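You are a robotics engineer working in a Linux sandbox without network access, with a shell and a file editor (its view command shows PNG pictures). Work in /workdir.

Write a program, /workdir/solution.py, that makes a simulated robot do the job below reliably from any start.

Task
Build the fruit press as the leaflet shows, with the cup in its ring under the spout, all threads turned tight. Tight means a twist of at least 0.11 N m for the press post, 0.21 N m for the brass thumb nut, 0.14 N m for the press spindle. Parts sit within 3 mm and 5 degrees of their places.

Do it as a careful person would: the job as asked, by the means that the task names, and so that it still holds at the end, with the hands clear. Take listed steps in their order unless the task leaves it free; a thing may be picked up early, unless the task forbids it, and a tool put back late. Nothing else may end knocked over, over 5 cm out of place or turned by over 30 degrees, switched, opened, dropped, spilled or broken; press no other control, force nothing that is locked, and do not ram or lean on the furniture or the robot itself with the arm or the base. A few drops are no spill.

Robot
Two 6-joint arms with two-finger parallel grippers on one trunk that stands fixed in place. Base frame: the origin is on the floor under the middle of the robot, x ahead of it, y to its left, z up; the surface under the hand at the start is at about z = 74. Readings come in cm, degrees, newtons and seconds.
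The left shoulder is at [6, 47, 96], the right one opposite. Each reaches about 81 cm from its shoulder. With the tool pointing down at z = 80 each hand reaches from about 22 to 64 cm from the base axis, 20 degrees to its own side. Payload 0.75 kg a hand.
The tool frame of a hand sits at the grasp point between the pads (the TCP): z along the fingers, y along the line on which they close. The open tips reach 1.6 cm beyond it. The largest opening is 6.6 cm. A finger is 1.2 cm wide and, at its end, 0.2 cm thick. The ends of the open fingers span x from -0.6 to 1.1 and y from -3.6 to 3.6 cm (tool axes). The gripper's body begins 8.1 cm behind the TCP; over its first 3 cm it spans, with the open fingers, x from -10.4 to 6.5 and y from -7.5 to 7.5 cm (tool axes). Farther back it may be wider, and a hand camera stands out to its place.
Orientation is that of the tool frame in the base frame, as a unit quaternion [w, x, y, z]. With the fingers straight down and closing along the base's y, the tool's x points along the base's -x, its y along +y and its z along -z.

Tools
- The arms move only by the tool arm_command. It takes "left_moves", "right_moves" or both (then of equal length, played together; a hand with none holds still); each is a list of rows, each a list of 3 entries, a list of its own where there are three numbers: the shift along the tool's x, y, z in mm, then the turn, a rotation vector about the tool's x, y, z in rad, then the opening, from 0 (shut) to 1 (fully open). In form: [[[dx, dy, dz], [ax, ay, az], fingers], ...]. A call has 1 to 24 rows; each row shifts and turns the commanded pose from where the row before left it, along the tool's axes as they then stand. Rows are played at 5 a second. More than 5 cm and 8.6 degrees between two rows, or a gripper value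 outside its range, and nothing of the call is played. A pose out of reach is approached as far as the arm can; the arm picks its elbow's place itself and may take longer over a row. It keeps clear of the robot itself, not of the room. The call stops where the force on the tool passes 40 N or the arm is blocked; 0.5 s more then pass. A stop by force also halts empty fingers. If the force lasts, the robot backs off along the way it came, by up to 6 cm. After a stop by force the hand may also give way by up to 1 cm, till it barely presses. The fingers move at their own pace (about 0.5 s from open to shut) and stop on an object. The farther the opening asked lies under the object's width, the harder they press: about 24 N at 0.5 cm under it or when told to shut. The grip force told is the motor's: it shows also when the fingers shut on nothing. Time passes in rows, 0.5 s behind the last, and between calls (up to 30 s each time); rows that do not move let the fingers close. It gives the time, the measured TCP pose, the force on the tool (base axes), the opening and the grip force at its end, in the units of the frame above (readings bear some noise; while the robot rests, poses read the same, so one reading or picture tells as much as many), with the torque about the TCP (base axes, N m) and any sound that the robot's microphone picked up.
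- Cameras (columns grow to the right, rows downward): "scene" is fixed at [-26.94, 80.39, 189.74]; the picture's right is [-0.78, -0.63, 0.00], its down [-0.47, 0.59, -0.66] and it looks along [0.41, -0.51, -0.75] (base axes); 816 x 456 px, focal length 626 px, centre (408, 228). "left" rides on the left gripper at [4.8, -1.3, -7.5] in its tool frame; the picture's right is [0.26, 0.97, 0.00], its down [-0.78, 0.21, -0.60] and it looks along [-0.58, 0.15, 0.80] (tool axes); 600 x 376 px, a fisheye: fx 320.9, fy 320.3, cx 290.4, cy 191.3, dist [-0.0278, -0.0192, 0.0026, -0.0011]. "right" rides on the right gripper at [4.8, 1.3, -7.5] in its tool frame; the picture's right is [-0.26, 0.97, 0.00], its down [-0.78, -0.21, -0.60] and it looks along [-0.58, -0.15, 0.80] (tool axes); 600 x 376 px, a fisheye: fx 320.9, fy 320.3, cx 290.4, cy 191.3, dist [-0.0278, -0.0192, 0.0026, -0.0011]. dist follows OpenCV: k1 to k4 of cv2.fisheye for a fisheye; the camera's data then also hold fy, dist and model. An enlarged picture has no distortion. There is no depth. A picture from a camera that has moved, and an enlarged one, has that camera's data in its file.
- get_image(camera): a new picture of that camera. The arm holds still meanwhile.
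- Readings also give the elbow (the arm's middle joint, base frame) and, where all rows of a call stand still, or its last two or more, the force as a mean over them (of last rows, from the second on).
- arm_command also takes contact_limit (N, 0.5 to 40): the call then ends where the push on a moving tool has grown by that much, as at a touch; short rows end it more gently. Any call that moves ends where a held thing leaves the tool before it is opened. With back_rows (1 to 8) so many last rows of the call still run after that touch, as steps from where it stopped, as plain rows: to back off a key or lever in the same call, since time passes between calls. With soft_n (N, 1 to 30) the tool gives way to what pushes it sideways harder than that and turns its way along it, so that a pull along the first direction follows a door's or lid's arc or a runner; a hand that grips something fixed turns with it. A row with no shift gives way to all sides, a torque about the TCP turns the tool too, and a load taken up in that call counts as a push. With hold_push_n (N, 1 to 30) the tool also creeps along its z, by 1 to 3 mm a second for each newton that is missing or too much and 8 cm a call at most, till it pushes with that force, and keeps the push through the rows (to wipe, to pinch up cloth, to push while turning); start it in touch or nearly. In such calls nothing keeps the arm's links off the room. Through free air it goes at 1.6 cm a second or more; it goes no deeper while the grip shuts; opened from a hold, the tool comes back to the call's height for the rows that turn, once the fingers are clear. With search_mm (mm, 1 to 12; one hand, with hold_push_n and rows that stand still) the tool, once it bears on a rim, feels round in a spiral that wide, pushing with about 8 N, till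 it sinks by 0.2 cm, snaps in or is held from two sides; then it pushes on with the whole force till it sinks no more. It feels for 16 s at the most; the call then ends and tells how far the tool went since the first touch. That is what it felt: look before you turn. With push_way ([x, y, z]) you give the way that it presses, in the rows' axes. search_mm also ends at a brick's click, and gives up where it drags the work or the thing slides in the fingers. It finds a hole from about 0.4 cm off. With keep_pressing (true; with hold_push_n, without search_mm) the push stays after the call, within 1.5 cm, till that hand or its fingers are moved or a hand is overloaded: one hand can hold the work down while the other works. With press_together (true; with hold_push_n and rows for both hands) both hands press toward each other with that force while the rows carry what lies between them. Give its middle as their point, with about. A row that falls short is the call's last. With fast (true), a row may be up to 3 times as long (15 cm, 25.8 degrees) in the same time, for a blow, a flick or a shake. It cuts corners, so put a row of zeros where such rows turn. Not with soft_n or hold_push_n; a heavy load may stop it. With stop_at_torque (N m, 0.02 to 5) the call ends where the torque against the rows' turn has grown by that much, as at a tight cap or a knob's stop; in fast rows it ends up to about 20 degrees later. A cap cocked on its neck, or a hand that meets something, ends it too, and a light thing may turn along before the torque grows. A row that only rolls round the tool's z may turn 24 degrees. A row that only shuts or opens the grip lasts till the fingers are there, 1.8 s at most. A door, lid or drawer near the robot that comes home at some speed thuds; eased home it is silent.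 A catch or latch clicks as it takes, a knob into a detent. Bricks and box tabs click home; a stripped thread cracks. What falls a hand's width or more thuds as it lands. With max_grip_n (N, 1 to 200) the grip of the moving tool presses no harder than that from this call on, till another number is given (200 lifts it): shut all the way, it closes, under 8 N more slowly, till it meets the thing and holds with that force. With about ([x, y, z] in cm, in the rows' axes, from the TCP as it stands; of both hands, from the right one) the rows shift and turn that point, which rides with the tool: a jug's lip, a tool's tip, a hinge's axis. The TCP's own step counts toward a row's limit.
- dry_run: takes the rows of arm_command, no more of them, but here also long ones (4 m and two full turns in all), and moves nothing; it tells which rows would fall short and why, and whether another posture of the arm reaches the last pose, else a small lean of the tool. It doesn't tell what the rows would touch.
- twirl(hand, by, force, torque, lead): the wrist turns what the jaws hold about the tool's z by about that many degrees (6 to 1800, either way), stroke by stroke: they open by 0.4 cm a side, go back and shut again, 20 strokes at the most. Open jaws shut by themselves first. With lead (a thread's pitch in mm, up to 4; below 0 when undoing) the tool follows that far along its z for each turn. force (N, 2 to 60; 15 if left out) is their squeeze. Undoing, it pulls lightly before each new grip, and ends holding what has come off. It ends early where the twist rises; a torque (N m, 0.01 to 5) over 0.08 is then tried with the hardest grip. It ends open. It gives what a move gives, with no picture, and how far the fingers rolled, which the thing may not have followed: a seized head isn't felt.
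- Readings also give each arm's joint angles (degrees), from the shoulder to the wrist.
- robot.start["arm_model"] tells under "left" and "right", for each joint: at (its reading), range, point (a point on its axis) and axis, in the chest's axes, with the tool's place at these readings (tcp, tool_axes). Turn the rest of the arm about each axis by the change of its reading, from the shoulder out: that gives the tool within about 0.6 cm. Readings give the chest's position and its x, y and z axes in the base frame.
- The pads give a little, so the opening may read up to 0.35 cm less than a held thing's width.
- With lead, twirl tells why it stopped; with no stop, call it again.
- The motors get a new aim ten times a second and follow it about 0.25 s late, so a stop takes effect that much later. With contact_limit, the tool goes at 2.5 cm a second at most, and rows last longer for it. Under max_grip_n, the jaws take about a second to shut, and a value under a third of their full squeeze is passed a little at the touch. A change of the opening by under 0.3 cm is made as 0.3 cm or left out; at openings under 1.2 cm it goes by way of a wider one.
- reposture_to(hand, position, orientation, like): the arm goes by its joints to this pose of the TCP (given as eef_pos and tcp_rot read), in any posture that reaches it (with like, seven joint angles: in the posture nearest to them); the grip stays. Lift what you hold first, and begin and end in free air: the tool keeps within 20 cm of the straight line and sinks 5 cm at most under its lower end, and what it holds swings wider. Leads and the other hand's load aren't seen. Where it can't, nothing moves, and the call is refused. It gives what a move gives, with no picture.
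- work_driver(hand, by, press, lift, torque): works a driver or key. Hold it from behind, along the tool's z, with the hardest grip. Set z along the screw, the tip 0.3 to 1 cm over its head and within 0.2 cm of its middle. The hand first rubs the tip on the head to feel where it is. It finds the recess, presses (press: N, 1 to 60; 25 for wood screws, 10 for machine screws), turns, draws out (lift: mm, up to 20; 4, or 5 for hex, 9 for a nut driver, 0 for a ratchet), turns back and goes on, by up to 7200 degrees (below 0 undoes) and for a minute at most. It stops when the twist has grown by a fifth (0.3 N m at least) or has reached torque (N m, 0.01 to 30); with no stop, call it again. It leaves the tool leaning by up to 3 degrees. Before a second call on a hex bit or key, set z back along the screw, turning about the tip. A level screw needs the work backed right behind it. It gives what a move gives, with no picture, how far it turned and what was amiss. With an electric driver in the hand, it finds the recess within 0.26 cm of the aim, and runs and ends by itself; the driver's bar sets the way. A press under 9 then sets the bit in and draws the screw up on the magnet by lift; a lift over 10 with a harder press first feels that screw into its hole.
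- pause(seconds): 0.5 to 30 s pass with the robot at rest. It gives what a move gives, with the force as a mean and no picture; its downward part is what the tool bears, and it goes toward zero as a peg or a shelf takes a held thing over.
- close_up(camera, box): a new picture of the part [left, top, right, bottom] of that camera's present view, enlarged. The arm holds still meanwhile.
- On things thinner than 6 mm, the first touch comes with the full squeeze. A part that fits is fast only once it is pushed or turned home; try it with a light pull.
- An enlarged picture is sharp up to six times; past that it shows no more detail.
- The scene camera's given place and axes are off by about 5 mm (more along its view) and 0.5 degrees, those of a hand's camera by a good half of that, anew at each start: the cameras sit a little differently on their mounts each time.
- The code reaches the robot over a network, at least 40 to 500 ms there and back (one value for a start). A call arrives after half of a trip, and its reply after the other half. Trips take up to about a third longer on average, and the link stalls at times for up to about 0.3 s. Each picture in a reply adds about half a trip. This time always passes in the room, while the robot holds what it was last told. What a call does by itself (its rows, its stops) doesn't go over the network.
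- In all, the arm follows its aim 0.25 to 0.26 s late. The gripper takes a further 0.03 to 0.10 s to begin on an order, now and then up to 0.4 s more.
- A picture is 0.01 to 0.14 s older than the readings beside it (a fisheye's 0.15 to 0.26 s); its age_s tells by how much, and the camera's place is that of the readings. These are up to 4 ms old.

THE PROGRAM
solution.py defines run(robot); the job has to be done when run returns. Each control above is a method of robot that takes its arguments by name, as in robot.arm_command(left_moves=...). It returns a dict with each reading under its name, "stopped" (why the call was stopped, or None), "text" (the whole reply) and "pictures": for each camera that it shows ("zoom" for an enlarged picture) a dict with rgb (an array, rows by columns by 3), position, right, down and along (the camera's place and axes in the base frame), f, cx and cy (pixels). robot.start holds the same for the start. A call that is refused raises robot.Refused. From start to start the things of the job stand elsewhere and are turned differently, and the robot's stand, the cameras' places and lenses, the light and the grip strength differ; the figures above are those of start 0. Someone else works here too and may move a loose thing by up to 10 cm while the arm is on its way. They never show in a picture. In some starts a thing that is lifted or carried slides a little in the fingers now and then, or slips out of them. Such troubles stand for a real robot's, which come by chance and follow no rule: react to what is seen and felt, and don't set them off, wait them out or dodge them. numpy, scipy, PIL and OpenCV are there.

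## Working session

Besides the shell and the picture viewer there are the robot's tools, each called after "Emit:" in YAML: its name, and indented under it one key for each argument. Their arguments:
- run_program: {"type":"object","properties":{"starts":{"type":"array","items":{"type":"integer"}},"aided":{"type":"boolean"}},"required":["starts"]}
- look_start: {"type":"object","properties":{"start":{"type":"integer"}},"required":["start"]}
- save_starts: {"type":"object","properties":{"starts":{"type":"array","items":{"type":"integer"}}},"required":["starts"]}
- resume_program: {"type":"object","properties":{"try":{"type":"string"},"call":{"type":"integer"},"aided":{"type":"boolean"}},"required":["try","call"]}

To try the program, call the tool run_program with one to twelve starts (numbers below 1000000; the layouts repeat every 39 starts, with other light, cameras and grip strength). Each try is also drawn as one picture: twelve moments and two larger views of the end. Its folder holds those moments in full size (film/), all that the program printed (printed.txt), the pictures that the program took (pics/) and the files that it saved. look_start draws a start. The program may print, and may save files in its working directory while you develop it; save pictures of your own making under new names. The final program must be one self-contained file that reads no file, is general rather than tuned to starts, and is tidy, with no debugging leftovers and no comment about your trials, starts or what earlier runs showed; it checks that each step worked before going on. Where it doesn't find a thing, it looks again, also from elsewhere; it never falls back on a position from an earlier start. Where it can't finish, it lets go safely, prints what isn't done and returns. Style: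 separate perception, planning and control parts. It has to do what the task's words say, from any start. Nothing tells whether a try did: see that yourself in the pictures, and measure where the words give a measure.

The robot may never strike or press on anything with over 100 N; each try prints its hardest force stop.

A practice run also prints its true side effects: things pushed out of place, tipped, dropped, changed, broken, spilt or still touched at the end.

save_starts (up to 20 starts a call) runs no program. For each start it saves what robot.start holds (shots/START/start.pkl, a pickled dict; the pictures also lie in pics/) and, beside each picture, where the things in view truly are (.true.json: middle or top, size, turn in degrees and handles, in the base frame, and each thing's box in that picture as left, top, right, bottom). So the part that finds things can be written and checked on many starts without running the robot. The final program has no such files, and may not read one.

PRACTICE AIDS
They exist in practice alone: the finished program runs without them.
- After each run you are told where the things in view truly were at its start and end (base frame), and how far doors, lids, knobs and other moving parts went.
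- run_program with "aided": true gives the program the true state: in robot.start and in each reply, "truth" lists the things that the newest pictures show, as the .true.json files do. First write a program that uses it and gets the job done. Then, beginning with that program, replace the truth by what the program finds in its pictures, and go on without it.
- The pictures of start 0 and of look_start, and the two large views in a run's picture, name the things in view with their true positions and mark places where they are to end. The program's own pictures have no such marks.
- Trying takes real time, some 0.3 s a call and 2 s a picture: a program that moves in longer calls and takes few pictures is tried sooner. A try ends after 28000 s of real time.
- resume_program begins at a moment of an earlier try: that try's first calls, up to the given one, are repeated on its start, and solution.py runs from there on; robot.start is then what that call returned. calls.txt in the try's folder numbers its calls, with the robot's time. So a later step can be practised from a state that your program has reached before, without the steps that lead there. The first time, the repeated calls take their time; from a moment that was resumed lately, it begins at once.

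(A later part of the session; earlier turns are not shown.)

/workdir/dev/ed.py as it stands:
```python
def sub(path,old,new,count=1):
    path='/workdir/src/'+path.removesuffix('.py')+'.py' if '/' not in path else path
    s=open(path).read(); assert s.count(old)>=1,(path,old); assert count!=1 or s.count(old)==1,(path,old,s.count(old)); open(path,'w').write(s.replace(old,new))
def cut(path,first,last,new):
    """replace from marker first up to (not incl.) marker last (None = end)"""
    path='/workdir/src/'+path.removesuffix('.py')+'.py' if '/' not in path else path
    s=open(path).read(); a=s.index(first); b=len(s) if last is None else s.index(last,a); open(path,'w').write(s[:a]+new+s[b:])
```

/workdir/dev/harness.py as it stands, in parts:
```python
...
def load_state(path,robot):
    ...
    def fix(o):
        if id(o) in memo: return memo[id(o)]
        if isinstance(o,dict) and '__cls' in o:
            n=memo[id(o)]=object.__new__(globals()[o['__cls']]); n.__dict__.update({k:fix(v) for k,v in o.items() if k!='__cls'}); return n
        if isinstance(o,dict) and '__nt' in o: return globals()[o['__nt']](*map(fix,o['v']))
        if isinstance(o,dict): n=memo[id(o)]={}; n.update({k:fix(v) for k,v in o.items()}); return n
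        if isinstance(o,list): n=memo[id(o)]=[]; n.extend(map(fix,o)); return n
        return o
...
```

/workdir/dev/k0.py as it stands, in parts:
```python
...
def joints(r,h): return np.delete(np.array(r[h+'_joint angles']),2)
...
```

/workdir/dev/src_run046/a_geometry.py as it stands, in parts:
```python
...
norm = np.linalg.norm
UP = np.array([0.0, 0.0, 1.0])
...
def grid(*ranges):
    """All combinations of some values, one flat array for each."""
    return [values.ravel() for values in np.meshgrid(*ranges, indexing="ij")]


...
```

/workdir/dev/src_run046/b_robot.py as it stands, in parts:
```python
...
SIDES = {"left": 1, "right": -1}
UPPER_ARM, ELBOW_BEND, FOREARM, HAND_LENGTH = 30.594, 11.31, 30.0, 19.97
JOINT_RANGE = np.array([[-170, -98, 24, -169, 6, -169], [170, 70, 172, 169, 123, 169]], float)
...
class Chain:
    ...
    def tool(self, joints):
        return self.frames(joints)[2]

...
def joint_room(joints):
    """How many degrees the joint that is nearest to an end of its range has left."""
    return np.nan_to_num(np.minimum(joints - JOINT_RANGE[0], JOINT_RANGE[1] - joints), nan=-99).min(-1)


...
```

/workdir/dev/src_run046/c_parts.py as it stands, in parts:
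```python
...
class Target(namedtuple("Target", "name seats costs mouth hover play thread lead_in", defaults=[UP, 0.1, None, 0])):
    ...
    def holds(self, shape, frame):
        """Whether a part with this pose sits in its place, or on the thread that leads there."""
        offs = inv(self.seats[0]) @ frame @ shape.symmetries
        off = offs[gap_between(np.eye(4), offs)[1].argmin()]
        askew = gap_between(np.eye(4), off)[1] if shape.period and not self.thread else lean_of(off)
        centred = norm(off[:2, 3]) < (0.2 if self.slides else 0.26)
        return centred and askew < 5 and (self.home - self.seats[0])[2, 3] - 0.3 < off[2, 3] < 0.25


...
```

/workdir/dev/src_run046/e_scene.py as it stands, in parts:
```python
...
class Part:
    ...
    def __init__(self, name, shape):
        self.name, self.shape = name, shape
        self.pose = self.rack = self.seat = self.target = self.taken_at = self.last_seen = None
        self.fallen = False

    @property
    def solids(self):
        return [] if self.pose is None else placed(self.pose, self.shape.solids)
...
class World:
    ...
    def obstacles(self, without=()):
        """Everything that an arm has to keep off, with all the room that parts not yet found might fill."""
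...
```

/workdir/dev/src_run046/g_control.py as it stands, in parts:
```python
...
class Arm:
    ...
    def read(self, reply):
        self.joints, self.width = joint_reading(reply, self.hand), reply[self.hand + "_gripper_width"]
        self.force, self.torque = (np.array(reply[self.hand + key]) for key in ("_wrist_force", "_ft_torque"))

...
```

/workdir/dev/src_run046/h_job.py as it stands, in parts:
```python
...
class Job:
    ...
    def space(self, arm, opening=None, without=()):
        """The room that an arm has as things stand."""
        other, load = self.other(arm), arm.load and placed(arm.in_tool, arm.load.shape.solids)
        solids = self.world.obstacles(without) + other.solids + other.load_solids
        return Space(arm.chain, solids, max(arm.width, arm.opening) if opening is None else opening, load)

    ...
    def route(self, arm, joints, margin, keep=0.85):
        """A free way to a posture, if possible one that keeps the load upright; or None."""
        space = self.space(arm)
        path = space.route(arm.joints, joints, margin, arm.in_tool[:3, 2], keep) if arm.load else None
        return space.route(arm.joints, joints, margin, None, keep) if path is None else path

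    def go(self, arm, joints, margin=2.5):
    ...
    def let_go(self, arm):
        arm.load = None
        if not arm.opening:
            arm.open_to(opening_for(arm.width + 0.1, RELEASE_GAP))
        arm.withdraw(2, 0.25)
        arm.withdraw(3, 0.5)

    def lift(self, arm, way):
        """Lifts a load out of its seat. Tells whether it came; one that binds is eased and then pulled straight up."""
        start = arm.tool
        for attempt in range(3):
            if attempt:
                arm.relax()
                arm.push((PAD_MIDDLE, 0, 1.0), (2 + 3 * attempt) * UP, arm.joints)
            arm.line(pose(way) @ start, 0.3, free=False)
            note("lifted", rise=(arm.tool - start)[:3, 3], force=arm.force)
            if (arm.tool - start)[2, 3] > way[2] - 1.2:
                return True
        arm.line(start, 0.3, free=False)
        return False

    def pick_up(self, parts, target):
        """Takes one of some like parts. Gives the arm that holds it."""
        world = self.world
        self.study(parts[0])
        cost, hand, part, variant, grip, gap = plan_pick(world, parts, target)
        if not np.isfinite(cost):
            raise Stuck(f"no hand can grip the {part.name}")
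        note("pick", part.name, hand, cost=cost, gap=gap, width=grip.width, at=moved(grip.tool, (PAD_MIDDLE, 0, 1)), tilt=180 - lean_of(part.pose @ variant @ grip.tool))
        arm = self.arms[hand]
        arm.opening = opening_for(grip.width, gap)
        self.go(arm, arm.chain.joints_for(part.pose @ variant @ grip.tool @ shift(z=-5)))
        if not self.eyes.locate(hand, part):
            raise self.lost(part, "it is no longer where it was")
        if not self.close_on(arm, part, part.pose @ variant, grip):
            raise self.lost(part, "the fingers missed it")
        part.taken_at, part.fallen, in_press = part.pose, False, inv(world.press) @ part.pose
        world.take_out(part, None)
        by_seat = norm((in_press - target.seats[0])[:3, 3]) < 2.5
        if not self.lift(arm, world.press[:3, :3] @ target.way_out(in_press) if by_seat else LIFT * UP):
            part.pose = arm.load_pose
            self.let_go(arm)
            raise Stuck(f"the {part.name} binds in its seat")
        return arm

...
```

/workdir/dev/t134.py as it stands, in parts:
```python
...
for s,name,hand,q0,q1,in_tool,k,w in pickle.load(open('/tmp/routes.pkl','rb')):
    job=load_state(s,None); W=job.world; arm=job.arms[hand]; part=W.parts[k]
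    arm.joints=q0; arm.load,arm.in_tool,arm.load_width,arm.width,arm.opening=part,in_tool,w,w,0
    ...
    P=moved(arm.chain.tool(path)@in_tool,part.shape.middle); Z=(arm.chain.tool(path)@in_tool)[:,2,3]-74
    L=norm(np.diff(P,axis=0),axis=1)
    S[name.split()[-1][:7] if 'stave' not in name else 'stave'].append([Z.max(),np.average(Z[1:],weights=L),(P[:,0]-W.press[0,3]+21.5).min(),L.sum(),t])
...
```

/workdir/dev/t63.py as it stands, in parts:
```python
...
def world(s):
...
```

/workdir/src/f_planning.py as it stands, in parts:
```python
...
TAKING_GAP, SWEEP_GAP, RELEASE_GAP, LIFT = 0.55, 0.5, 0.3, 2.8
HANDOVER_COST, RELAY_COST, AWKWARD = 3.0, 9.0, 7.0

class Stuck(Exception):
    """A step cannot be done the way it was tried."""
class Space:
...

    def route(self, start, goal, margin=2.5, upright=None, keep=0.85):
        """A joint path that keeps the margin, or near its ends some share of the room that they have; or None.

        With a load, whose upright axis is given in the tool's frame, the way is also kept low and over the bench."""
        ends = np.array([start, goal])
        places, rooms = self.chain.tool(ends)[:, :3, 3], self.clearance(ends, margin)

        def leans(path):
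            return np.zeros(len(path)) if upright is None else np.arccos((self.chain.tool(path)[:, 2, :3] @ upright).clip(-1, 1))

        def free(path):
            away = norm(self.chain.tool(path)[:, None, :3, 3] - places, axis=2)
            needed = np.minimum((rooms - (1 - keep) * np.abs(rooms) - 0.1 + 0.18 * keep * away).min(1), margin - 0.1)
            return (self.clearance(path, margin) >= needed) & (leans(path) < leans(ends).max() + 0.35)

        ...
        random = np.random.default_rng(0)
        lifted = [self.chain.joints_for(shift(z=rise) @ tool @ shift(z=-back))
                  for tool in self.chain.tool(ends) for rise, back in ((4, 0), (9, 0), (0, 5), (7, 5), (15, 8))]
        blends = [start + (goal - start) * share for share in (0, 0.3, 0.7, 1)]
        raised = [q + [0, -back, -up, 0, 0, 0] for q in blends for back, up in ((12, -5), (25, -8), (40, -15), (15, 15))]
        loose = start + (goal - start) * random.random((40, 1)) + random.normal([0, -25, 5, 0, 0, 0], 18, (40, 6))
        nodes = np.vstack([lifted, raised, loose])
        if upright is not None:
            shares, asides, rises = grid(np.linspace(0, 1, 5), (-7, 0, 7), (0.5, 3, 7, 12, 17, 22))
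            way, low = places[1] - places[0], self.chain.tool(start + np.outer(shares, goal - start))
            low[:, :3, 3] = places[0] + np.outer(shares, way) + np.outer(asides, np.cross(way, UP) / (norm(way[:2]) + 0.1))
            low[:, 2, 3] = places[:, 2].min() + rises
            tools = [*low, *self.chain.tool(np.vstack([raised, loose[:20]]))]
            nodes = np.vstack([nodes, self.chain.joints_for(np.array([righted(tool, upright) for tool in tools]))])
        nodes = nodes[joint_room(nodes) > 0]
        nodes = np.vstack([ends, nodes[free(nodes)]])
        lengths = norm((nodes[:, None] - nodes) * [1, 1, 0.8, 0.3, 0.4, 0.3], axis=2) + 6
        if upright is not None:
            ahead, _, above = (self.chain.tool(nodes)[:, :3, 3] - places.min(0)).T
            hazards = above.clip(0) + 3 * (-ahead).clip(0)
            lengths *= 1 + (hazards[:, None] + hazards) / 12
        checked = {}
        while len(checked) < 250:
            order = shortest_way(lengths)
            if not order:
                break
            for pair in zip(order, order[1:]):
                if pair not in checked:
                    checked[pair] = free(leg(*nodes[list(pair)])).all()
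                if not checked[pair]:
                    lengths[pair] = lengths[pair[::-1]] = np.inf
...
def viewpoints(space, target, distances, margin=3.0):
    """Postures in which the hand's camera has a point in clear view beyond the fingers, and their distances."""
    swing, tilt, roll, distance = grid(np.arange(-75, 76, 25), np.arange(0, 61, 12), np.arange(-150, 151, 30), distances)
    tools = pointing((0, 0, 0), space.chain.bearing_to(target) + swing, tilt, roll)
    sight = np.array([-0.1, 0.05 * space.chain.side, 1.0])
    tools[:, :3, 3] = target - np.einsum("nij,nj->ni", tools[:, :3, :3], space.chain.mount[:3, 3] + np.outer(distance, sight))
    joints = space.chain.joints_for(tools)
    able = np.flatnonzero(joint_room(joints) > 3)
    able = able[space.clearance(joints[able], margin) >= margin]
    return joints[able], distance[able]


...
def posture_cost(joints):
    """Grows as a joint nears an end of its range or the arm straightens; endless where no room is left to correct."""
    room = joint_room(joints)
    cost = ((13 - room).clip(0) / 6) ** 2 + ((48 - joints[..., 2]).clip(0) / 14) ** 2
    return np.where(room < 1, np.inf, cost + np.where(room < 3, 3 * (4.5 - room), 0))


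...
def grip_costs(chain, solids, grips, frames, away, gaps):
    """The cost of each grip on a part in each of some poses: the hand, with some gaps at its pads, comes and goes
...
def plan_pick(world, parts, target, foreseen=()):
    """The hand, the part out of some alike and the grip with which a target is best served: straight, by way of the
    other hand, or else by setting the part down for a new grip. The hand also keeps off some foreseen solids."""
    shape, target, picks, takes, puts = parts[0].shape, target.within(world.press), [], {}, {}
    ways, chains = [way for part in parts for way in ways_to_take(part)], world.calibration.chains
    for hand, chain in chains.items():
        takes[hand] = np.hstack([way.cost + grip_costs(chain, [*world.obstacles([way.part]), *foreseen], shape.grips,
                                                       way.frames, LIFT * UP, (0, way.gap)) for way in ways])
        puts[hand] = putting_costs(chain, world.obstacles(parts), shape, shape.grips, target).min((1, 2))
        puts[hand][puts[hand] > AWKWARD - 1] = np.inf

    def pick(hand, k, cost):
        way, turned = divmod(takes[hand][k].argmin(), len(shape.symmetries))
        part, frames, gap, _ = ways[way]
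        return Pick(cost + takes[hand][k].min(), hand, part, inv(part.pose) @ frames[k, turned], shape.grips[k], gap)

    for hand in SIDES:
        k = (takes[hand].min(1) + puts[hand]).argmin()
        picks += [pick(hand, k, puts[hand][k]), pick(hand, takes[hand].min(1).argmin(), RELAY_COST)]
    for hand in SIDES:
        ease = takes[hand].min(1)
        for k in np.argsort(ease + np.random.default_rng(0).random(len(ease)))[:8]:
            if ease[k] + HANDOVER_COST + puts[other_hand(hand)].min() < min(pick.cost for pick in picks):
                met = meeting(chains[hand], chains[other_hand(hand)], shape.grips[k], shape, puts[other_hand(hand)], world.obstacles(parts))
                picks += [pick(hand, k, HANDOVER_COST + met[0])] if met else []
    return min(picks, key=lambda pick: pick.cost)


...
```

```bash
cd /workdir; export OMP_NUM_THREADS=1 OPENBLAS_NUM_THREADS=1; sed -i 's|^    L=norm(np.diff(P,axis=0),axis=1)|    L=norm(np.diff(P,axis=0),axis=1)\n    if Z.max()>max(Z[0],Z[-1])+8: print(s[14:],name,hand,q0.round(),q1.round(),P[0].round(),P[-1].round(),Z.max().round(),job.space(arm).clearance(np.array([q0,q1])))|; s|^    job=load_state(s,None); W=job.world; arm=job.arms\[hand\]; part|    if sys.argv[1:] and not any(a in name for a in sys.argv[1:]): continue\n&|' dev/t134.py; python dev/t134.py cup post nut ram | cut -c1-230
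```

```text
045_start200/state/383_ram.pkl left post right [ 55.  23. 104. -62.  61. -64.] [  56.   54.   41.  -22.   38. -154.] [ 45. -20.  86.] [51. 11. 90.] 22.0 [2.8 1. ]
045_start204/state/378_ram.pkl left post right [ 36.  18. 111. -45.  81. 133.] [54. 53. 42. -6. 35.  2.] [ 39. -41.  86.] [50. 11. 90.] 22.0 [2.8 1. ]
045_start206/state/351_ram.pkl left post left [  62.   58.   45.  -53.   28. -120.] [15. 46. 61. 59. 76. 78.] [ 50. -14.  86.] [56. 16. 90.] 46.0 [2.8 1. ]
045_start223/state/405_hoop.pkl ram left [ 51.  33.  87. -25.  91. -42.] [ 39.  39.  48.  25.  61. 142.] [37. 23. 82.] [51. -0. 97.] 28.0 [2.66 1.91]
045_start223/state/436_ram.pkl left post right [  22.   41.   70.   42.   93. -121.] [54. 52. 43. -6. 34.  8.] [ 43. -18.  86.] [51. 10. 90.] 19.0 [2.8 1. ]
045_start223/state/761_yoke.pkl left nut right [ 54.  48.  81. -50.  84. 138.] [54. 48. 48. -7. 29.  9.] [ 44. -23.  80.] [51. 10. 97.] 33.0 [2.55 0.82]
045_start225/state/362_ram.pkl left post left [ 50.  50.  50.  20.  43. 150.] [ 9. 38. 64. 40. 92. 63.] [47. -9. 86.] [51. 26. 90.] 22.0 [2.8 1. ]
045_start225/state/476_leftpost.pkl right post right [ 13.   6. 124.  53.  23. 107.] [  53.   47.   49.  -20.   50. -149.] [ 47. -30.  86.] [51.  5. 90.] 24.0 [2.8 1. ]
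045_start225/state/659_yoke.pkl left nut left [  58.   62.   48.  -17.   21. -159.] [  6.  40.  59.  49. 100.  64.] [ 47. -14.  80.] [51. 26. 97.] 37.0 [2.55 0.85]
045_start226/state/387_ram.pkl left post left [ 52.  54.  42.   6.  47. 158.] [14. 43. 55. 39. 83. 78.] [ 49. -10.  86.] [56. 20. 90.] 34.0 [2.8 1. ]
045_start226/state/506_leftpost.pkl right post right [  9.  11. 116.  50.  37.  86.] [  50.   46.   50.  -27.   49. -145.] [ 48. -31.  86.] [56. -1. 90.] 20.0 [2.8 1. ]
045_start229/state/343_ram.pkl left post left [  63.   47.   45.   -2.   81. -157.] [27. 20. 85.  7. 86. 27.] [33. -6. 86.] [41. 25. 90.] 26.0 [2.8  0.93]
045_start230/state/340_ram.pkl left post left [64. 49. 44.  3. 70.  4.] [ 40.  10. 102. -12.  57.  48.] [ 32. -11.  86.] [42. 20. 90.] 21.0 [2.8  0.98]
045_start233/state/348_ram.pkl left post left [  52.   48.   49.   -8.   57. -151.] [ 9. 39. 59. 36. 84. 88.] [48. -4. 86.] [56. 26. 90.] 43.0 [2.8 1. ]
046_start243/state/395_ram.pkl left post right [ 54.  18. 112. -69.  48. 109.] [54. 53. 42. -6. 35.  3.] [ 44. -20.  86.] [50. 11. 90.] 22.0 [2.8 1. ]
046_start243/state/672_yoke.pkl left nut right [ 34.  47.  83. -30.  98. 151.] [54. 48. 47. -7. 29.  3.] [ 41. -36.  80.] [50. 11. 97.] 38.0 [2.55 0.84]
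046_start245/state/374_ram.pkl left post left [  62.   59.   44.  -52.   28. -121.] [15. 46. 61. 59. 77. 78.] [ 50. -14.  86.] [56. 16. 90.] 47.0 [2.8 1. ]
046_start245/state/1285_spindle.pkl cup left [ 15.  54.  60.   4.  30. -10.] [ 63.  42.  87. -50.  43.  95.] [71. 30. 79.] [41.  5. 78.] 40.0 [2.82 0.73]
046_start247/state/1109_spindle.pkl cup left [  24.   55.   50.   -3.   66. -156.] [  63.   37.   87.  -10.   54. -102.] [62. 23. 79.] [31.  5. 78.] 34.0 [2.91 0.73]
046_start248/state/339_hoop.pkl ram left [  7.  29.  94. -48.  58. -78.] [ 35.  38.  49.  19.  58. 147.] [55. 54. 82.] [56.  4. 97.] 31.0 [2.75 1.89]
046_start248/state/369_ram.pkl left post left [ 57.  59.  48. -76.  15.  78.] [  45.   30.   98. -101.   44.  121.] [ 52. -14.  86.] [56. 15. 90.] 30.0 [2.79 1.  ]
046_start249/state/327_ram.pkl left post left [ 66.  47.  51. -23.  57.  46.] [ 43.  11. 104. -30.  43.  58.] [39. -8. 86.] [45. 21. 90.] 34.0 [2.8 1. ]
046_start252/state/358_ram.pkl left post left [ 54.  48.  52.  35.  48. -44.] [ 47.  15. 101. -38.  44.  78.] [ 38. -12.  86.] [46. 17. 90.] 17.0 [2.8 1. ]
046_start261/state/343_ram.pkl left post right [ 22.   6. 125.  50.  50.  73.] [  65.   44.   54.  -24.   46. -144.] [ 34. -22.  86.] [41. 11. 90.] 24.0 [2.8 1. ]
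046_start261/state/1062_spindle.pkl cup left [  5.   1. 147.  20.  30.  98.] [ 71.  42.  79. -10.  60. -95.] [30. 41. 79.] [26. -0. 78.] 14.0 [3.   0.73]
046_start263/state/320_ram.pkl left post left [59. 49. 44.  2. 67. -9.] [ 38.  15.  94. -15.  55.  43.] [38. -8. 86.] [46. 21. 90.] 35.0 [2.8 1. ]
046_start264/state/372_ram.pkl left post left [54. 49. 50. -3. 41.  6.] [ 32.  11. 108. -37.  32.  59.] [47. -9. 86.] [51. 26. 90.] 18.0 [2.8 1. ]
046_start264/state/692_yoke.pkl left nut left [  58.   62.   48.  -17.   21. -158.] [  6.  40.  59.  49. 100.  64.] [ 47. -14.  80.] [51. 26. 97.] 37.0 [2.55 1.04]
046_start264/state/1095_spindle.pkl cup left [-13.  53.  58.  19.  55. 126.] [  51.   23.  116.  -21.   25. -131.] [67. 55. 79.] [36. 15. 78.] 38.0 [2.74 0.73]
046_start266/state/295_hoop.pkl ram left [ 63.  16. 110. -25.  64. 121.] [ 51.  35.  49.  16.  65. -19.] [30. 18. 82.] [41. -4. 97.] 28.0 [2.63 1.93]
046_start266/state/319_ram.pkl left post right [ 55.   7. 118. -37.  63. 116.] [ 63.  43.  52. -21.  60.  40.] [ 34. -26.  86.] [41.  6. 90.] 38.0 [2.8 1. ]
046_start267/state/326_ram.pkl left post left [ 55.  46.  53.   6.  52. -12.] [ 32.  14. 100. -24.  42.  48.] [42. -7. 86.] [51. 25. 90.] 26.0 [2.8 1. ]
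046_start267/state/997_spindle.pkl cup left [16. 56. 57.  5. 26. -6.] [ 63.  28. 118. -73.  37. 127.] [72. 27. 79.] [35. 15. 78.] 29.0 [2.77 0.73]
046_start271/state/1072_spindle.pkl cup left [   6.   54.   53.   -7.   64. -151.] [ 62.  31. 100. -14.  47. -99.] [66. 43. 79.] [31. 10. 78.] 38.0 [2.66 0.73]
ram      23 none 0 max z [20. 27. 31.] mean z [13.7 16.7] edge [7. 8. 9.] len [44. 65.] t 0.30 0.64
post     45 none 0 max z [15. 35. 47.] mean z [11.3 20.9] edge [ 0. 10. 14.] len [44. 88.] t 0.60 1.83
nut      38 none 0 max z [23. 29. 38.] mean z [14.7 20.7] edge [ 9. 12. 14.] len [47. 82.] t 0.67 2.23
cup      19 none 0 max z [ 9. 38. 40.] mean z [ 5.2 21.2] edge [-7.  3.  5.] len [ 51. 119.] t 1.40 4.12
```

```bash
cd /workdir; export OMP_NUM_THREADS=1 OPENBLAS_NUM_THREADS=1; cat > /tmp/e.py <<'EOF'
exec(open('/workdir/dev/ed.py').read())
sub('f_planning','''            shares, asides, rises = grid(np.linspace(0, 1, 5), (-7, 0, 7), (0.5, 3, 7, 12, 17, 22))
            way, low = places[1] - places[0], self.chain.tool(start + np.outer(shares, goal - start))
            low[:, :3, 3] = places[0] + np.outer(shares, way) + np.outer(asides, np.cross(way, UP) / (norm(way[:2]) + 0.1))
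            low[:, 2, 3] = places[:, 2].min() + rises
''','''            shares, rises = grid(np.linspace(0, 1, 25), (0.5, 3, 6, 10, 14, 18, 22))
            low = self.chain.tool(start + np.outer((shares + random.normal(0, 0.25, len(shares))).clip(0, 1), goal - start))
            low[:, :3, 3] = places[0] + np.outer(shares, places[1] - places[0]) + random.normal(0, 7, (len(shares), 3))
            low[:, 2, 3] = places[:, 2].min() + rises
''')
EOF
python /tmp/e.py; sed -i 's|print(s\[14:\],name,hand,q0.round(),q1.round(),P\[0\].round(),P\[-1\].round(),Z.max().round(),job.space(arm).clearance(np.array(\[q0,q1\])))|Z.max()>max(Z[0],Z[-1])+13 and print(s[14:],name,hand,q0.round(),q1.round(),P[0].round(),P[-1].round(),Z.max().round(),job.space(arm).route(q0,q1,2.5,in_tool[:3,2]) is None)|' dev/t134.py; python dev/t134.py cup post nut | cut -c1-230
```

```text
045_start204/state/378_ram.pkl left post right [ 36.  18. 111. -45.  81. 133.] [54. 53. 42. -6. 35.  2.] [ 39. -41.  86.] [50. 11. 90.] 22.0 True
045_start206/state/351_ram.pkl left post left [  62.   58.   45.  -53.   28. -120.] [15. 46. 61. 59. 76. 78.] [ 50. -14.  86.] [56. 16. 90.] 46.0 True
045_start225/state/659_yoke.pkl left nut left [  58.   62.   48.  -17.   21. -159.] [  6.  40.  59.  49. 100.  64.] [ 47. -14.  80.] [51. 26. 97.] 37.0 True
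045_start226/state/387_ram.pkl left post left [ 52.  54.  42.   6.  47. 158.] [14. 43. 55. 39. 83. 78.] [ 49. -10.  86.] [56. 20. 90.] 34.0 True
045_start229/state/343_ram.pkl left post left [  63.   47.   45.   -2.   81. -157.] [27. 20. 85.  7. 86. 27.] [33. -6. 86.] [41. 25. 90.] 26.0 True
046_start243/state/672_yoke.pkl left nut right [ 34.  47.  83. -30.  98. 151.] [54. 48. 47. -7. 29.  3.] [ 41. -36.  80.] [50. 11. 97.] 38.0 True
046_start245/state/374_ram.pkl left post left [  62.   59.   44.  -52.   28. -121.] [15. 46. 61. 59. 77. 78.] [ 50. -14.  86.] [56. 16. 90.] 47.0 True
046_start245/state/1285_spindle.pkl cup left [ 15.  54.  60.   4.  30. -10.] [ 63.  42.  87. -50.  43.  95.] [71. 30. 79.] [41.  5. 78.] 40.0 True
046_start247/state/1109_spindle.pkl cup left [  24.   55.   50.   -3.   66. -156.] [  63.   37.   87.  -10.   54. -102.] [62. 23. 79.] [31.  5. 78.] 34.0 True
046_start261/state/343_ram.pkl left post right [ 22.   6. 125.  50.  50.  73.] [  65.   44.   54.  -24.   46. -144.] [ 34. -22.  86.] [41. 11. 90.] 24.0 True
046_start263/state/320_ram.pkl left post left [59. 49. 44.  2. 67. -9.] [ 38.  15.  94. -15.  55.  43.] [38. -8. 86.] [46. 21. 90.] 35.0 True
046_start264/state/692_yoke.pkl left nut left [  58.   62.   48.  -17.   21. -158.] [  6.  40.  59.  49. 100.  64.] [ 47. -14.  80.] [51. 26. 97.] 37.0 True
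046_start264/state/1095_spindle.pkl cup left [-13.  53.  58.  19.  55. 126.] [  51.   23.  116.  -21.   25. -131.] [67. 55. 79.] [36. 15. 78.] 38.0 True
046_start266/state/319_ram.pkl left post right [ 55.   7. 118. -37.  63. 116.] [ 63.  43.  52. -21.  60.  40.] [ 34. -26.  86.] [41.  6. 90.] 38.0 True
046_start267/state/326_ram.pkl left post left [ 55.  46.  53.   6.  52. -12.] [ 32.  14. 100. -24.  42.  48.] [42. -7. 86.] [51. 25. 90.] 26.0 True
046_start267/state/997_spindle.pkl cup left [16. 56. 57.  5. 26. -6.] [ 63.  28. 118. -73.  37. 127.] [72. 27. 79.] [35. 15. 78.] 29.0 True
046_start271/state/1072_spindle.pkl cup left [   6.   54.   53.   -7.   64. -151.] [ 62.  31. 100. -14.  47. -99.] [66. 43. 79.] [31. 10. 78.] 38.0 True
post     45 none 0 max z [12. 31. 47.] mean z [ 9.2 19. ] edge [ 0. 10. 14.] len [47. 88.] t 0.57 1.71
nut      38 none 0 max z [24. 29. 38.] mean z [14.8 20.7] edge [10. 12. 14.] len [44. 82.] t 0.60 2.24
cup      19 none 0 max z [ 8. 38. 40.] mean z [ 4.6 21.2] edge [-7.  4.  5.] len [ 50. 119.] t 1.22 4.02
```

```bash
cd /workdir; export OMP_NUM_THREADS=1 OPENBLAS_NUM_THREADS=1; cat > /tmp/e.py <<'EOF'
exec(open('/workdir/dev/ed.py').read())
sub('f_planning','def route(self, start, goal, margin=2.5, upright=None, keep=0.85):','def route(self, start, goal, margin, keep, upright=None, lean=np.pi):')
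sub('f_planning','''        With a load, whose upright axis is given in the tool's frame, the way is also kept low and over the bench."""''',
'''        A load, whose upright axis is given in the tool's frame, is kept low, over the bench and within some lean."""''')
sub('f_planning','(leans(path) < leans(ends).max() + 0.35)','(leans(path) < leans(ends).max() + lean)')
sub('f_planning','lengths *= 1 + (hazards[:, None] + hazards) / 12','lengths *= (1 + lengths / 40) * (1 + (hazards[:, None] + hazards) / 12)')
sub('h_job','''        space = self.space(arm)
        path = space.route(arm.joints, joints, margin, arm.in_tool[:3, 2], keep) if arm.load else None
        return space.route(arm.joints, joints, margin, None, keep) if path is None else path
''','''        space, upright = self.space(arm), arm.load and arm.in_tool[:3, 2]
        choices = [(upright, 0.35), (upright, np.pi), ()] if arm.load else [()]
        paths = (space.route(arm.joints, joints, margin, keep, *choice) for choice in choices)
        return next((path for path in paths if path is not None), None)
''')
EOF
python /tmp/e.py; sed -i 's|job.space(arm).route(q0,q1,2.5,in_tool\[:3,2\]) is None|job.space(arm).route(q0,q1,2.5,.85,in_tool[:3,2],.35) is None,job.space(arm).route(q0,q1,2.5,.85,in_tool[:3,2]) is None|' dev/t134.py; python dev/t134.py | cut -c1-230
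```

```text
045_start226/state/387_ram.pkl left post left [ 52.  54.  42.   6.  47. 158.] [14. 43. 55. 39. 83. 78.] [ 49. -10.  86.] [56. 20. 90.] 34.0 True True
046_start247/state/1109_spindle.pkl cup left [  24.   55.   50.   -3.   66. -156.] [  63.   37.   87.  -10.   54. -102.] [62. 23. 79.] [31.  5. 78.] 34.0 True True
046_start261/state/343_ram.pkl left post right [ 22.   6. 125.  50.  50.  73.] [  65.   44.   54.  -24.   46. -144.] [ 34. -22.  86.] [41. 11. 90.] 24.0 False False
046_start267/state/997_spindle.pkl cup left [16. 56. 57.  5. 26. -6.] [ 63.  28. 118. -73.  37. 127.] [72. 27. 79.] [35. 15. 78.] 29.0 True True
046_start271/state/1072_spindle.pkl cup left [   6.   54.   53.   -7.   64. -151.] [ 62.  31. 100. -14.  47. -99.] [66. 43. 79.] [31. 10. 78.] 38.0 True True
stave    46 none 0 max z [13. 18. 20.] mean z [ 8.4 12.2] edge [13. 17. 19.] len [37. 61.] t 0.26 1.43
hoop     18 none 0 max z [21. 22. 23.] mean z [13.5 14.9] edge [11. 21. 22.] len [46. 76.] t 0.23 0.49
ram      23 none 0 max z [21. 25. 25.] mean z [13.1 14.6] edge [7. 8. 9.] len [48. 63.] t 0.16 0.56
post     45 none 0 max z [12. 20. 34.] mean z [ 8.8 14.4] edge [ 8. 12. 14.] len [54. 94.] t 0.42 1.76
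yoke     14 none 0 max z [25. 29. 31.] mean z [15.  17.4] edge [3. 3. 5.] len [56. 77.] t 0.26 0.52
nut      38 none 0 max z [24. 28. 33.] mean z [13.8 20.3] edge [11. 12. 14.] len [46. 75.] t 0.33 2.27
cup      19 none 0 max z [ 8. 30. 38.] mean z [ 4.4 19.3] edge [-7.  4.  5.] len [ 50. 119.] t 1.07 5.88
spindle  13 none 0 max z [23. 27. 29.] mean z [14.6 18.4] edge [-0.  3. 15.] len [57. 79.] t 0.24 0.56
```

```bash
cd /workdir; export OMP_NUM_THREADS=1 OPENBLAS_NUM_THREADS=1; sed -i 's/while len(checked) < 250:/while len(checked) < 700:/' src/f_planning.py; python dev/t134.py cup post | cut -c1-230
```

```text
045_start204/state/378_ram.pkl left post right [ 36.  18. 111. -45.  81. 133.] [54. 53. 42. -6. 35.  2.] [ 39. -41.  86.] [50. 11. 90.] 25.0 False False
045_start223/state/436_ram.pkl left post right [  22.   41.   70.   42.   93. -121.] [54. 52. 43. -6. 34.  8.] [ 43. -18.  86.] [51. 10. 90.] 23.0 False False
045_start226/state/387_ram.pkl left post left [ 52.  54.  42.   6.  47. 158.] [14. 43. 55. 39. 83. 78.] [ 49. -10.  86.] [56. 20. 90.] 24.0 False False
045_start229/state/343_ram.pkl left post left [  63.   47.   45.   -2.   81. -157.] [27. 20. 85.  7. 86. 27.] [33. -6. 86.] [41. 25. 90.] 24.0 False False
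046_start247/state/1109_spindle.pkl cup left [  24.   55.   50.   -3.   66. -156.] [  63.   37.   87.  -10.   54. -102.] [62. 23. 79.] [31.  5. 78.] 20.0 False False
046_start252/state/358_ram.pkl left post left [ 54.  48.  52.  35.  48. -44.] [ 47.  15. 101. -38.  44.  78.] [ 38. -12.  86.] [46. 17. 90.] 24.0 False False
046_start261/state/343_ram.pkl left post right [ 22.   6. 125.  50.  50.  73.] [  65.   44.   54.  -24.   46. -144.] [ 34. -22.  86.] [41. 11. 90.] 24.0 False False
046_start267/state/997_spindle.pkl cup left [16. 56. 57.  5. 26. -6.] [ 63.  28. 118. -73.  37. 127.] [72. 27. 79.] [35. 15. 78.] 29.0 True True
post     45 none 0 max z [12. 24. 25.] mean z [ 8.8 15.3] edge [ 8. 13. 14.] len [53. 87.] t 0.42 3.30
cup      19 none 0 max z [ 8. 14. 29.] mean z [4.4 8.9] edge [-7.  4.  5.] len [ 50. 119.] t 1.21 11.99
```

```bash
cd /workdir; export OMP_NUM_THREADS=1 OPENBLAS_NUM_THREADS=1; sed -n 60,123p src/b_robot.py; cat dev/t63.py; sed -n '/^def plan_rest/,$p' src/f_planning.py
```

```text
DRAWN = {hand: Chain(hand, np.eye(4)) for hand in SIDES}


def joint_room(joints):
    """How many degrees the joint that is nearest to an end of its range has left."""
    return np.nan_to_num(np.minimum(joints - JOINT_RANGE[0], JOINT_RANGE[1] - joints), nan=-99).min(-1)


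def pointing(place, bearing=0.0, tilt=0.0, roll=0.0):
    """A tool pose: fingers down, swung out by tilt toward the bearing, then rolled about themselves."""
    return pose(place) @ turn("z", bearing) @ turn("y", 180 - np.asarray(tilt)) @ turn("z", roll)


def pinching(place, bearing, tilt, depth):
    """A tool pose like pointing, with the place between the pads at some depth from their tips."""
    return pointing(place, bearing, tilt) @ shift(-PAD_MIDDLE, 0, np.subtract(depth, FINGER_TIP))


def finger_section(z):
    """A finger's range across (x) and outward from half the opening (y) at a place along it."""
    along = [-7.5, -5.6, -4.4, FINGER_TIP]
    return [np.interp(z, along, ends) for ends in
            ([-1.9, -2.5, -2.6, -0.25], [1.9, 2.6, 2.6, 0.85], [0.6, 0.6, 0.5, 0.0], [2.5, 2.5, 2.45, 0.2])]


def finger_corners(opening, sign, stations):
    sections = [(z, finger_section(z)) for z in stations]
    return np.array([(x, sign * (opening / 2 + y), z) for z, ends in sections for x in ends[:2] for y in ends[2:]])


def finger_balls(opening):
    """Balls (x, y, z, radius) that fill both fingers."""
    balls = []
    for z in (1.5, 1.1, 0.5, -0.2, -1.1, -2.2, -3.4, -4.7, -6.3):
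        left, right, inner, outer = finger_section(z)
        radius = (outer - inner) / 2 + 0.02
        balls += [(x, sign * (opening + inner + outer) / 2, z, radius)
                  for x in np.linspace(left + 0.8 * radius, right - 0.8 * radius, 3) for sign in (1, -1)]
    return np.array(balls)


def body_balls(hand):
    """Balls that fill the gripper's rail, its camera, the bracket opposite and the wrist."""
    rail = [(x, y, -8.8, 1.55) for x in (-0.8, 0.8) for y in np.linspace(-6.4, 6.4, 8)]
    camera = [(5.4, -1.3 * SIDES[hand], -8.4, 1.3), (3.2, -1.3 * SIDES[hand], -8.8, 0.8)]
    bracket = [(-8.4, -0.9, -11.6, 2.3), (-8.4, 0.9, -11.6, 2.3), (-5.0, 0, -12.3, 1.6), (-2.8, 0, -9.8, 1.5)]
    corners = [(-10, y, z, 0.45) for y in (-1.8, 1.8) for z in (-10, -13.2)]
    corners += [(x, y, -7.9, 0.45) for x in (-1.5, 1.5) for y in (-7.1, 7.1)]
    return np.array(rail + camera + bracket + corners + [(-0.8, 0, -11.8, 3.0), (0, 0, -15, 3.7), (0, 0, -19.5, 3.6)])


def hand_solids(opening, wider=0.0):
    """Solids round a hand, in its tool's frame, whose fingers may open wider."""
    solids = [tube(3.8, (-HAND_LENGTH - 2, -9)), block((-10.4, -2), (-2.3, 2.3), (-13.7, -9.3)),
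              block((-2.0, 2.0), (-7.6, 7.6), (-10, -7.3)), block((2, 6.5), (-2.4, 2.4), (-9.5, -7.2))]
    for near, far in itertools.pairwise((FINGER_TIP, 0.8, -0.2, -1.5, -3, -7.3)):
        left, right, _, outer = finger_section(max(far, -4.4))
        solids += [block((left, right), (sign * opening / 2, sign * ((opening + wider) / 2 + outer)), (far, near))
                   for sign in (1, -1)]
    return solids


exec(open('/workdir/dev/lib.py').read())
NOTE['save']=False
B=pickle.load(open('dev/bases.pkl','rb')); LAY=pickle.load(open('dev/layouts.pkl','rb'))
class Cal: pass
def world(s):
    c=Cal(); c.press=standing(*B[s][:2,3],74); c.chains=DRAWN; W=World(c); put_truth(W,LAY[s]); W.surveyed=True; W.leaflet.pose=c.press@shift(25,-28,0)
    W.spindle.pose=W.post_rack.pose@SPINDLE_SEAT@turn('z',90)
    for f in glob.glob('/workdir/runs/035_*start%d'%s)+glob.glob('/workdir/runs/035_*_%d'%s):
        g=glob.glob(f+'/state/*survey*')
        if g:
            O=load_state(g[0],None).world
            if O.spindle.pose is not None: W.spindle.pose=O.spindle.pose
            if O.leaflet.pose is not None: W.leaflet.pose=O.leaflet.pose
    if os.path.exists('dev/spindles.pkl'): W.spindle.pose=pickle.load(open('dev/spindles.pkl','rb')).get(s,W.spindle.pose)
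    return W
def step(W,shape,target):
    out=''; held=None
    for attempt in range(6):
        if held is None:
            pk=plan_pick(W,W.supply(shape),target)
            if not np.isfinite(pk.cost): return out+'NOGRIP'
            out+='%s%.0f'%(pk.hand[0],pk.cost); part=pk.part; held=(pk.hand,pk.grip); W.take_out(part,None)
        hand,grip=held; T=target.within(W.press)
        c=putting_costs(DRAWN[hand],W.obstacles(),shape,[grip],T)[0].min()
        if c<=AWKWARD:
            W.build_in(part,target.home,target); return out+('' if len(out)<3 else '=%.0f'%c)
        o=other_hand(hand); costs=putting_costs(DRAWN[o],W.obstacles(),shape,shape.grips,T).min((1,2))
        met=meeting(DRAWN[hand],DRAWN[o],grip,shape,np.where(costs<AWKWARD-1,costs,np.inf),W.obstacles())
        if met: held=(o,met[2]); out+='>H'; continue
        spot=plan_rest(W,DRAWN[hand],part,grip,target)
        if spot is None:
            costs=np.array([g.cost for g in shape.grips]); met=meeting(DRAWN[hand],DRAWN[o],grip,shape,np.where(costs<AWKWARD-1,costs,np.inf),W.obstacles())
            if met: spot=plan_rest(W,DRAWN[o],part,met[2],target); out+='>h'
        if spot is None: return out+'NOREST'
        part.pose=spot; held=None; out+='>R%s'%(inv(W.press)@spot)[:2,3].round(0)
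    return out+'LOOP'
if __name__=='__main__':
  for s in map(int,sys.argv[1:]):
    W=world(s); r=[]; t0=time.process_time(); worst=0
    for k,(shape,target) in enumerate(STEPS):
        t1=time.process_time(); x=step(W,shape,target); worst=max(worst,time.process_time()-t1)
        if len(x)>2 or x[1]>'3': r.append(f"{target.name.replace('stave at ','s').replace(' degrees','')}:{x}")
        part=W.seated(target)
        if not part: W.build_in(W.supply(shape)[0],target.home,target); part=W.seated(target)
        if target.thread:
            ends=[W.press@target.seats[0],W.press@target.home]
            if target.thread.hold:
                sw=[x for x in [plan_sweep(c,W.obstacles([part]),ends,target.thread.hold) for c in DRAWN.values()] if x]
                if not sw: r.append(target.name+':NOSWEEP')
                elif np.ptp(max(sw).bearings)<90: r.append(target.name+':span%d'%np.ptp(max(sw).bearings))
            else:
                cr=[x for x in [plan_crank(c,W.obstacles([part]),ends[0][:3,3],ends[1][:3,3]) for c in DRAWN.values()] if x]
                r.append('crank:'+('%s%d'%(max(cr).hand[0],max(cr).tilt) if cr else 'NONE'))
    print(s,B[s][:2,3].round(0),'%ds/%d'%(time.process_time()-t0,worst),' '.join(r),flush=True)
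def plan_rest(world, chain, part, grip, target):
    """The pose at which a hand should set its load down: close by, or where a target is then served best; or None."""
    rests = []
    for frames in free_rests(world, part, chain.stand[:3, 3] * [0, 0 if target else 0.5, 0] + [32, 0, TABLE]):
        costs = grip_costs(chain, world.obstacles([part]), [grip], frames, LIFT * UP, (RELEASE_GAP,))[0]
        if costs.min() < AWKWARD:
            resting = Part(part.name, part.shape)
            resting.pose = frames[costs.argmin()]
            rests.append((costs.min() + (plan_pick(world, [resting], target).cost if target else 0), resting.pose))
        if len(rests) == 6 or (rests and rests[-1][0] < 3):
            break
    return min(rests, key=lambda rest: rest[0], default=(0, None))[1]


class Sweep(namedtuple("Sweep", "merit hand hold tilt bearings")):
    """How a hand turns a round part: its tilt, and the bearings that it passes in one stroke, clockwise."""

    def tools(self, frames, bearings):
        """The fingers take hold a little higher the more they tilt, as their lower corners dip."""
        height = self.hold.height + np.interp(abs(self.tilt), (35, 50), (0, 0.15))
        return frames @ pinching((0, 0, height), bearings, self.tilt, self.hold.depth)


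def nimble(joints):
    """Whether postures are far enough from the ends of the joints' ranges and from a straight elbow or wrist."""
    return (joint_room(joints) > 4) & (joints[..., 2] > 36) & (joints[..., 4] > 18)


def longest_run(able, joints):
    """The indices of the longest stretch of a round of postures that an arm can pass in one go."""
    runs = [[]]
    for k in np.tile(np.arange(len(able)), 2):
        if not able[k] or np.abs(joints[k] - joints[k - 1]).max() > 15:
            runs.append([])
        runs[-1] += [k] * int(able[k])
    return max(runs, key=len)


def plan_sweep(chain, solids, frames, hold):
    """The best way for an arm to turn a part that sinks from the first pose to the last."""
    space, bearings, sweeps = Space(chain, solids, opening_for(hold.width, SWEEP_GAP)), np.arange(180, -180, -5.0), []
    for tilt in range(-70, 71, 5):
        sweep = Sweep(0, chain.hand, hold, tilt, bearings)
        postures = [chain.joints_for(sweep.tools(frame, bearings)) for frame in frames]
        able = nimble(np.array(postures)).all(0)
        for joints in postures:
            able[able] = space.clearance(joints[able], 0.3) >= 0.3
        run = longest_run(able, postures[0])
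        if len(run) > 4:
            span = 5 * (len(run) - 1)
            sweeps.append(sweep._replace(merit=min(span, 200) - abs(tilt), bearings=bearings[run[0]] - np.arange(0, span + 1, 5)))
    return max(sweeps, default=None)


class Crank(namedtuple("Crank", "merit hand bearing tilt swing first span")):
    """How shut fingers push the spindle's bar round: their bearing and tilt, the share of their way round by which
    that bearing swings along, the azimuth at which a stroke begins and its span.

    The angles of a stroke count clockwise from its beginning; the bar runs some degrees ahead of the fingers."""

    RADIUS, DIP, AHEAD, HOP = 3.3, 1.2, 28, shift(z=3.5)

    @property
    def finger(self):
        """The point of the tool that is level with the bar."""
        return PAD_MIDDLE, 0, FINGER_TIP - self.DIP / math.cos(math.radians(self.tilt))

    def tools(self, foot, angles):
        """The tool's poses at some angles of a stroke, for a spindle whose foot is at a given place."""
        azimuths = self.first - np.asarray(angles)
        places = moved(standing(*foot, azimuths), (self.RADIUS, 0, BAR_HEIGHT))
        return pinching(places, self.bearing + self.swing * (azimuths - self.bearing - 180), self.tilt, FINGER_TIP - self.finger[2])

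    def angle_of(self, tool, foot):
        x, y, _ = moved(tool, self.finger) - foot
        return wrapped(self.first - math.degrees(math.atan2(y, x)) - self.span / 2) + self.span / 2

    def way_at(self, angle):
        """The direction in which fingers at an angle have to push the bar."""
        return turn("z", self.first - angle - self.AHEAD - 90)[:3, 0]

    def entry(self, chain, spindle):
        """An early angle at which the fingers can come down beside the bar of a spindle with this pose, and their room."""
        angles, space = np.arange(0, 180, 5), Space(chain, placed(spindle, SPINDLE.solids[2:]), 0)
        tools = self.tools(spindle[:3, 3], angles)
        room = np.min([space.clearance(chain.joints_for(shift(z=rise) @ tools), 0.4) for rise in (0, 1, 2)], 0)
        best = (room - angles / 200).argmax()
        return angles[best], room[best]


def plan_crank(chain, solids, top, home):
    """The best way for an arm to crank the spindle, whose foot sinks from one place to another.

    A stroke has to leave the bar so that the next one can begin behind its other end."""
    bearing, cranks = chain.bearing_to(top), []
    high, low = Space(chain, solids + placed(pose(top), SPINDLE.solids[:2]), 0), Space(chain, solids, 0)
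    for tilt, swing, early, span in itertools.product(range(0, 61, 5), (0, 0.12), (75, 90, 105, 115), (215, 235)):
        crank = Crank(-tilt - 20 * swing - early / 10 - span / 5, chain.hand, bearing, tilt, swing, bearing + 180 + early, span)
        angles = np.arange(0, span + 1, 5)
        postures = chain.joints_for(np.array([crank.tools(top, angles), crank.tools(home, angles), Crank.HOP @ crank.tools(top, angles)]))
        if nimble(postures).all() and min(high.clearance(postures[0]).min(), low.clearance(postures[1]).min()) > 0.2:
            start, room = crank.entry(chain, standing(*top, crank.first - span - crank.AHEAD + 5))
            cranks += [crank._replace(merit=crank.merit + 100 * room)] if start == 0 else []
    return max(cranks, default=None)
```

```bash
cd /workdir; export OMP_NUM_THREADS=1 OPENBLAS_NUM_THREADS=1; (python dev/t63.py 11 14 17 22 24 31 38 30 19 33 > /tmp/before.txt 2>&1 &) ; sleep 5; cat > /tmp/e.py <<'EOF'
exec(open('/workdir/dev/ed.py').read())
sub('b_robot','''def pointing(place''','''def overreach(joints):
    """How much farther out the hand's weight hangs than the shoulder can well lift it."""
    _, rise, bend, roll, pitch, _ = np.moveaxis(np.radians(joints), -1, 0)
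    hand = np.sin(rise + bend) * np.cos(pitch) + np.cos(rise + bend) * np.sin(pitch) * np.cos(roll)
    out = UPPER_ARM * np.sin(rise + math.radians(ELBOW_BEND)) + FOREARM * np.sin(rise + bend) + HAND_LENGTH / 2 * hand
    return (out - LIFTING_REACH).clip(0)


def pointing(place''')
sub('b_robot','UPPER_ARM, ELBOW_BEND, FOREARM, HAND_LENGTH = 30.594, 11.31, 30.0, 19.97','UPPER_ARM, ELBOW_BEND, FOREARM, HAND_LENGTH, LIFTING_REACH = 30.594, 11.31, 30.0, 19.97, 62.5')
sub('f_planning','''    """Grows as a joint nears an end of its range or the arm straightens; endless where no room is left to correct."""''',
'''    """Grows as a joint nears an end of its range or the arm stretches; endless where no room is left to correct."""''')
sub('f_planning','((48 - joints[..., 2]).clip(0) / 14) ** 2\n','((48 - joints[..., 2]).clip(0) / 14) ** 2 + (overreach(joints) / 1.2) ** 2\n')
sub('f_planning','nodes = nodes[joint_room(nodes) > 0]','nodes = nodes[(joint_room(nodes) > 0) & (overreach(nodes) < 0.5)]')
sub('f_planning','able = np.flatnonzero(joint_room(joints) > 3)','able = np.flatnonzero((joint_room(joints) > 3) & (overreach(joints) < 1.5))')
sub('c_parts','centred = norm(off[:2, 3]) < (0.2 if self.slides else 0.26)','centred = norm(off[:2, 3]) < (0.2 if self.slides else 0.5 if self.thread else 0.26)')
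sub('c_parts','''        """Whether a part with this pose sits in its place, or on the thread that leads there."""''','''        """Whether a part with this pose sits in its place, or on the thread that leads there and centres it."""''')
sub('h_job','Tells whether it came; one that binds is eased and then pulled straight up."""','Tells whether it came; if the arm sticks, it is eased and then pulls harder."""')
sub('h_job','''            part.pose = arm.load_pose
            self.let_go(arm)
            raise Stuck(f"the {part.name} binds in its seat")''','''            part.pose = arm.load_pose
            part.failures[hand] += 1
            self.let_go(arm)
            raise Stuck(f"the {hand} hand does not get the {part.name} up")''')
sub('e_scene','''        self.fallen = False

    @property
    def solids''','''        self.fallen, self.failures = False, dict.fromkeys(SIDES, 0)

    @property
    def solids''')
sub('f_planning','''        takes[hand] = np.hstack([way.cost + grip_costs(chain, [*world.obstacles([way.part]), *foreseen], shape.grips,
                                                       way.frames, LIFT * UP, (0, way.gap)) for way in ways])''','''        takes[hand] = np.hstack([grip_costs(chain, [*world.obstacles([way.part]), *foreseen], shape.grips, way.frames, LIFT * UP, (0, way.gap))
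                                 + way.cost + FAILURE_COST * way.part.failures[hand] for way in ways])''')
sub('f_planning','HANDOVER_COST, RELAY_COST, AWKWARD = 3.0, 9.0, 7.0','HANDOVER_COST, RELAY_COST, FAILURE_COST, AWKWARD = 3.0, 9.0, 3.0, 7.0')
EOF
python /tmp/e.py; sed -i "s|n.__dict__.update({k:fix(v) for k,v in o.items() if k!='__cls'}); return n|n.__dict__.update({k:fix(v) for k,v in o.items() if k!='__cls'}); o['__cls']=='Part' and n.__dict__.setdefault('failures',dict.fromkeys(SIDES,0)); return n|" dev/harness.py; python dev/t63.py 11 14 17 22 24 31 38 30 19 33 > /tmp/after.txt 2>&1; cat /tmp/before.txt; echo; cat /tmp/after.txt
```

```text
11 [56.  5.] 12s/5 s-18:l4 s-54:l3>H=1 yoke:r5>H=3 left nut:r9>R[-18.  -4.]l0=0 spindle:r4 crank:l45
14 [56.  5.] 16s/9 s-18:l4 s-54:l3>H=1 yoke:r5>H=3 left nut:r9>R[-18.  -4.]l0=0 spindle:r5>H=1 crank:l45
17 [56. 10.] 19s/10 hoop:r3>H=1 right post:span80 left nut:r9>R[-18. -12.]l0=0 right nut:span85 spindle:r5>H=2 crank:l35
22 [56. -5.] 16s/5 s18:l5>H=3 s-18:l4>H=1 s-54:l3>H=1 s-90:l3>H=1 s162:l4>H=1 s126:l4>H=1 s90:l5>H=4 crank:r45
24 [56. 11.] 20s/11 hoop:r3>H=1 right post:span75 yoke:r5>H=3 left nut:r9>R[-18. -12.]l0=0 right nut:span80 spindle:r5>H=1 crank:l35
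31 [56.  8.] 22s/11 hoop:r4>H=0 yoke:r5>H=3 left nut:r9>R[-18.  -8.]l0=0 spindle:r5>H=3 crank:l40
38 [56. 15.] 19s/11 hoop:r3>H=0 yoke:l4 spindle:r5>H=1 crank:l30 cup:l7
30 [51. 16.] 17s/6 hoop:r3>H=0 yoke:r5>H=3 left nut:l4 spindle:NOGRIP crank:l15
19 [51. -5.] 16s/6 s-18:l3>H=0 s-54:l3>H=0 s-90:l3>H=0 crank:r30
33 [51. 15.] 15s/6 hoop:r3>H=0 yoke:l4 crank:l15

11 [56.  5.] 23s/10 s-18:l4 s-54:l4 hoop:r3>H=0 left post:r4>H=2 yoke:r5>H=3 left nut:r9>R[-18.  -4.]l0=0 spindle:r5>H=1 crank:l45
14 [56.  5.] 20s/9 s-18:l4 s-54:l4>H=1 left post:r4>H=2 yoke:r5>H=3 left nut:r9>R[-18.  -4.]l0=0 spindle:r5>H=1 crank:l45
17 [56. 10.] 19s/10 hoop:r3>H=1 right post:span80 left nut:r9>R[-18. -12.]l0=0 right nut:span85 spindle:r5>H=2 crank:l35
22 [56. -5.] 16s/5 s18:l6>H=4 s-18:l4>H=1 s-54:l3>H=1 s-90:l3>H=1 s162:l4>H=1 s126:l4>H=1 s90:l6>H=5 crank:r45
24 [56. 11.] 23s/12 hoop:r3>H=1 right post:span75 yoke:r5>H=3 left nut:r9>R[-18. -12.]l0=0 right nut:span80 spindle:r5>H=1 crank:l35 cup:l4
31 [56.  8.] 21s/11 hoop:r4>H=0 yoke:r5>H=3 left nut:r9>R[-18.  -8.]l0=0 spindle:r5>H=3 crank:l40
38 [56. 15.] 20s/11 hoop:r3>H=0 yoke:l4 spindle:r5>H=1 crank:l30 cup:l7
30 [51. 16.] 16s/5 hoop:r3>H=0 yoke:r5>H=3 left nut:l5 spindle:NOGRIP crank:l15
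19 [51. -5.] 16s/6 s18:l4 s-18:l3>H=0 s-54:l3>H=0 s-90:l3>H=0 crank:r30
33 [51. 15.] 14s/6 hoop:r3>H=0 yoke:l4 crank:l15
```

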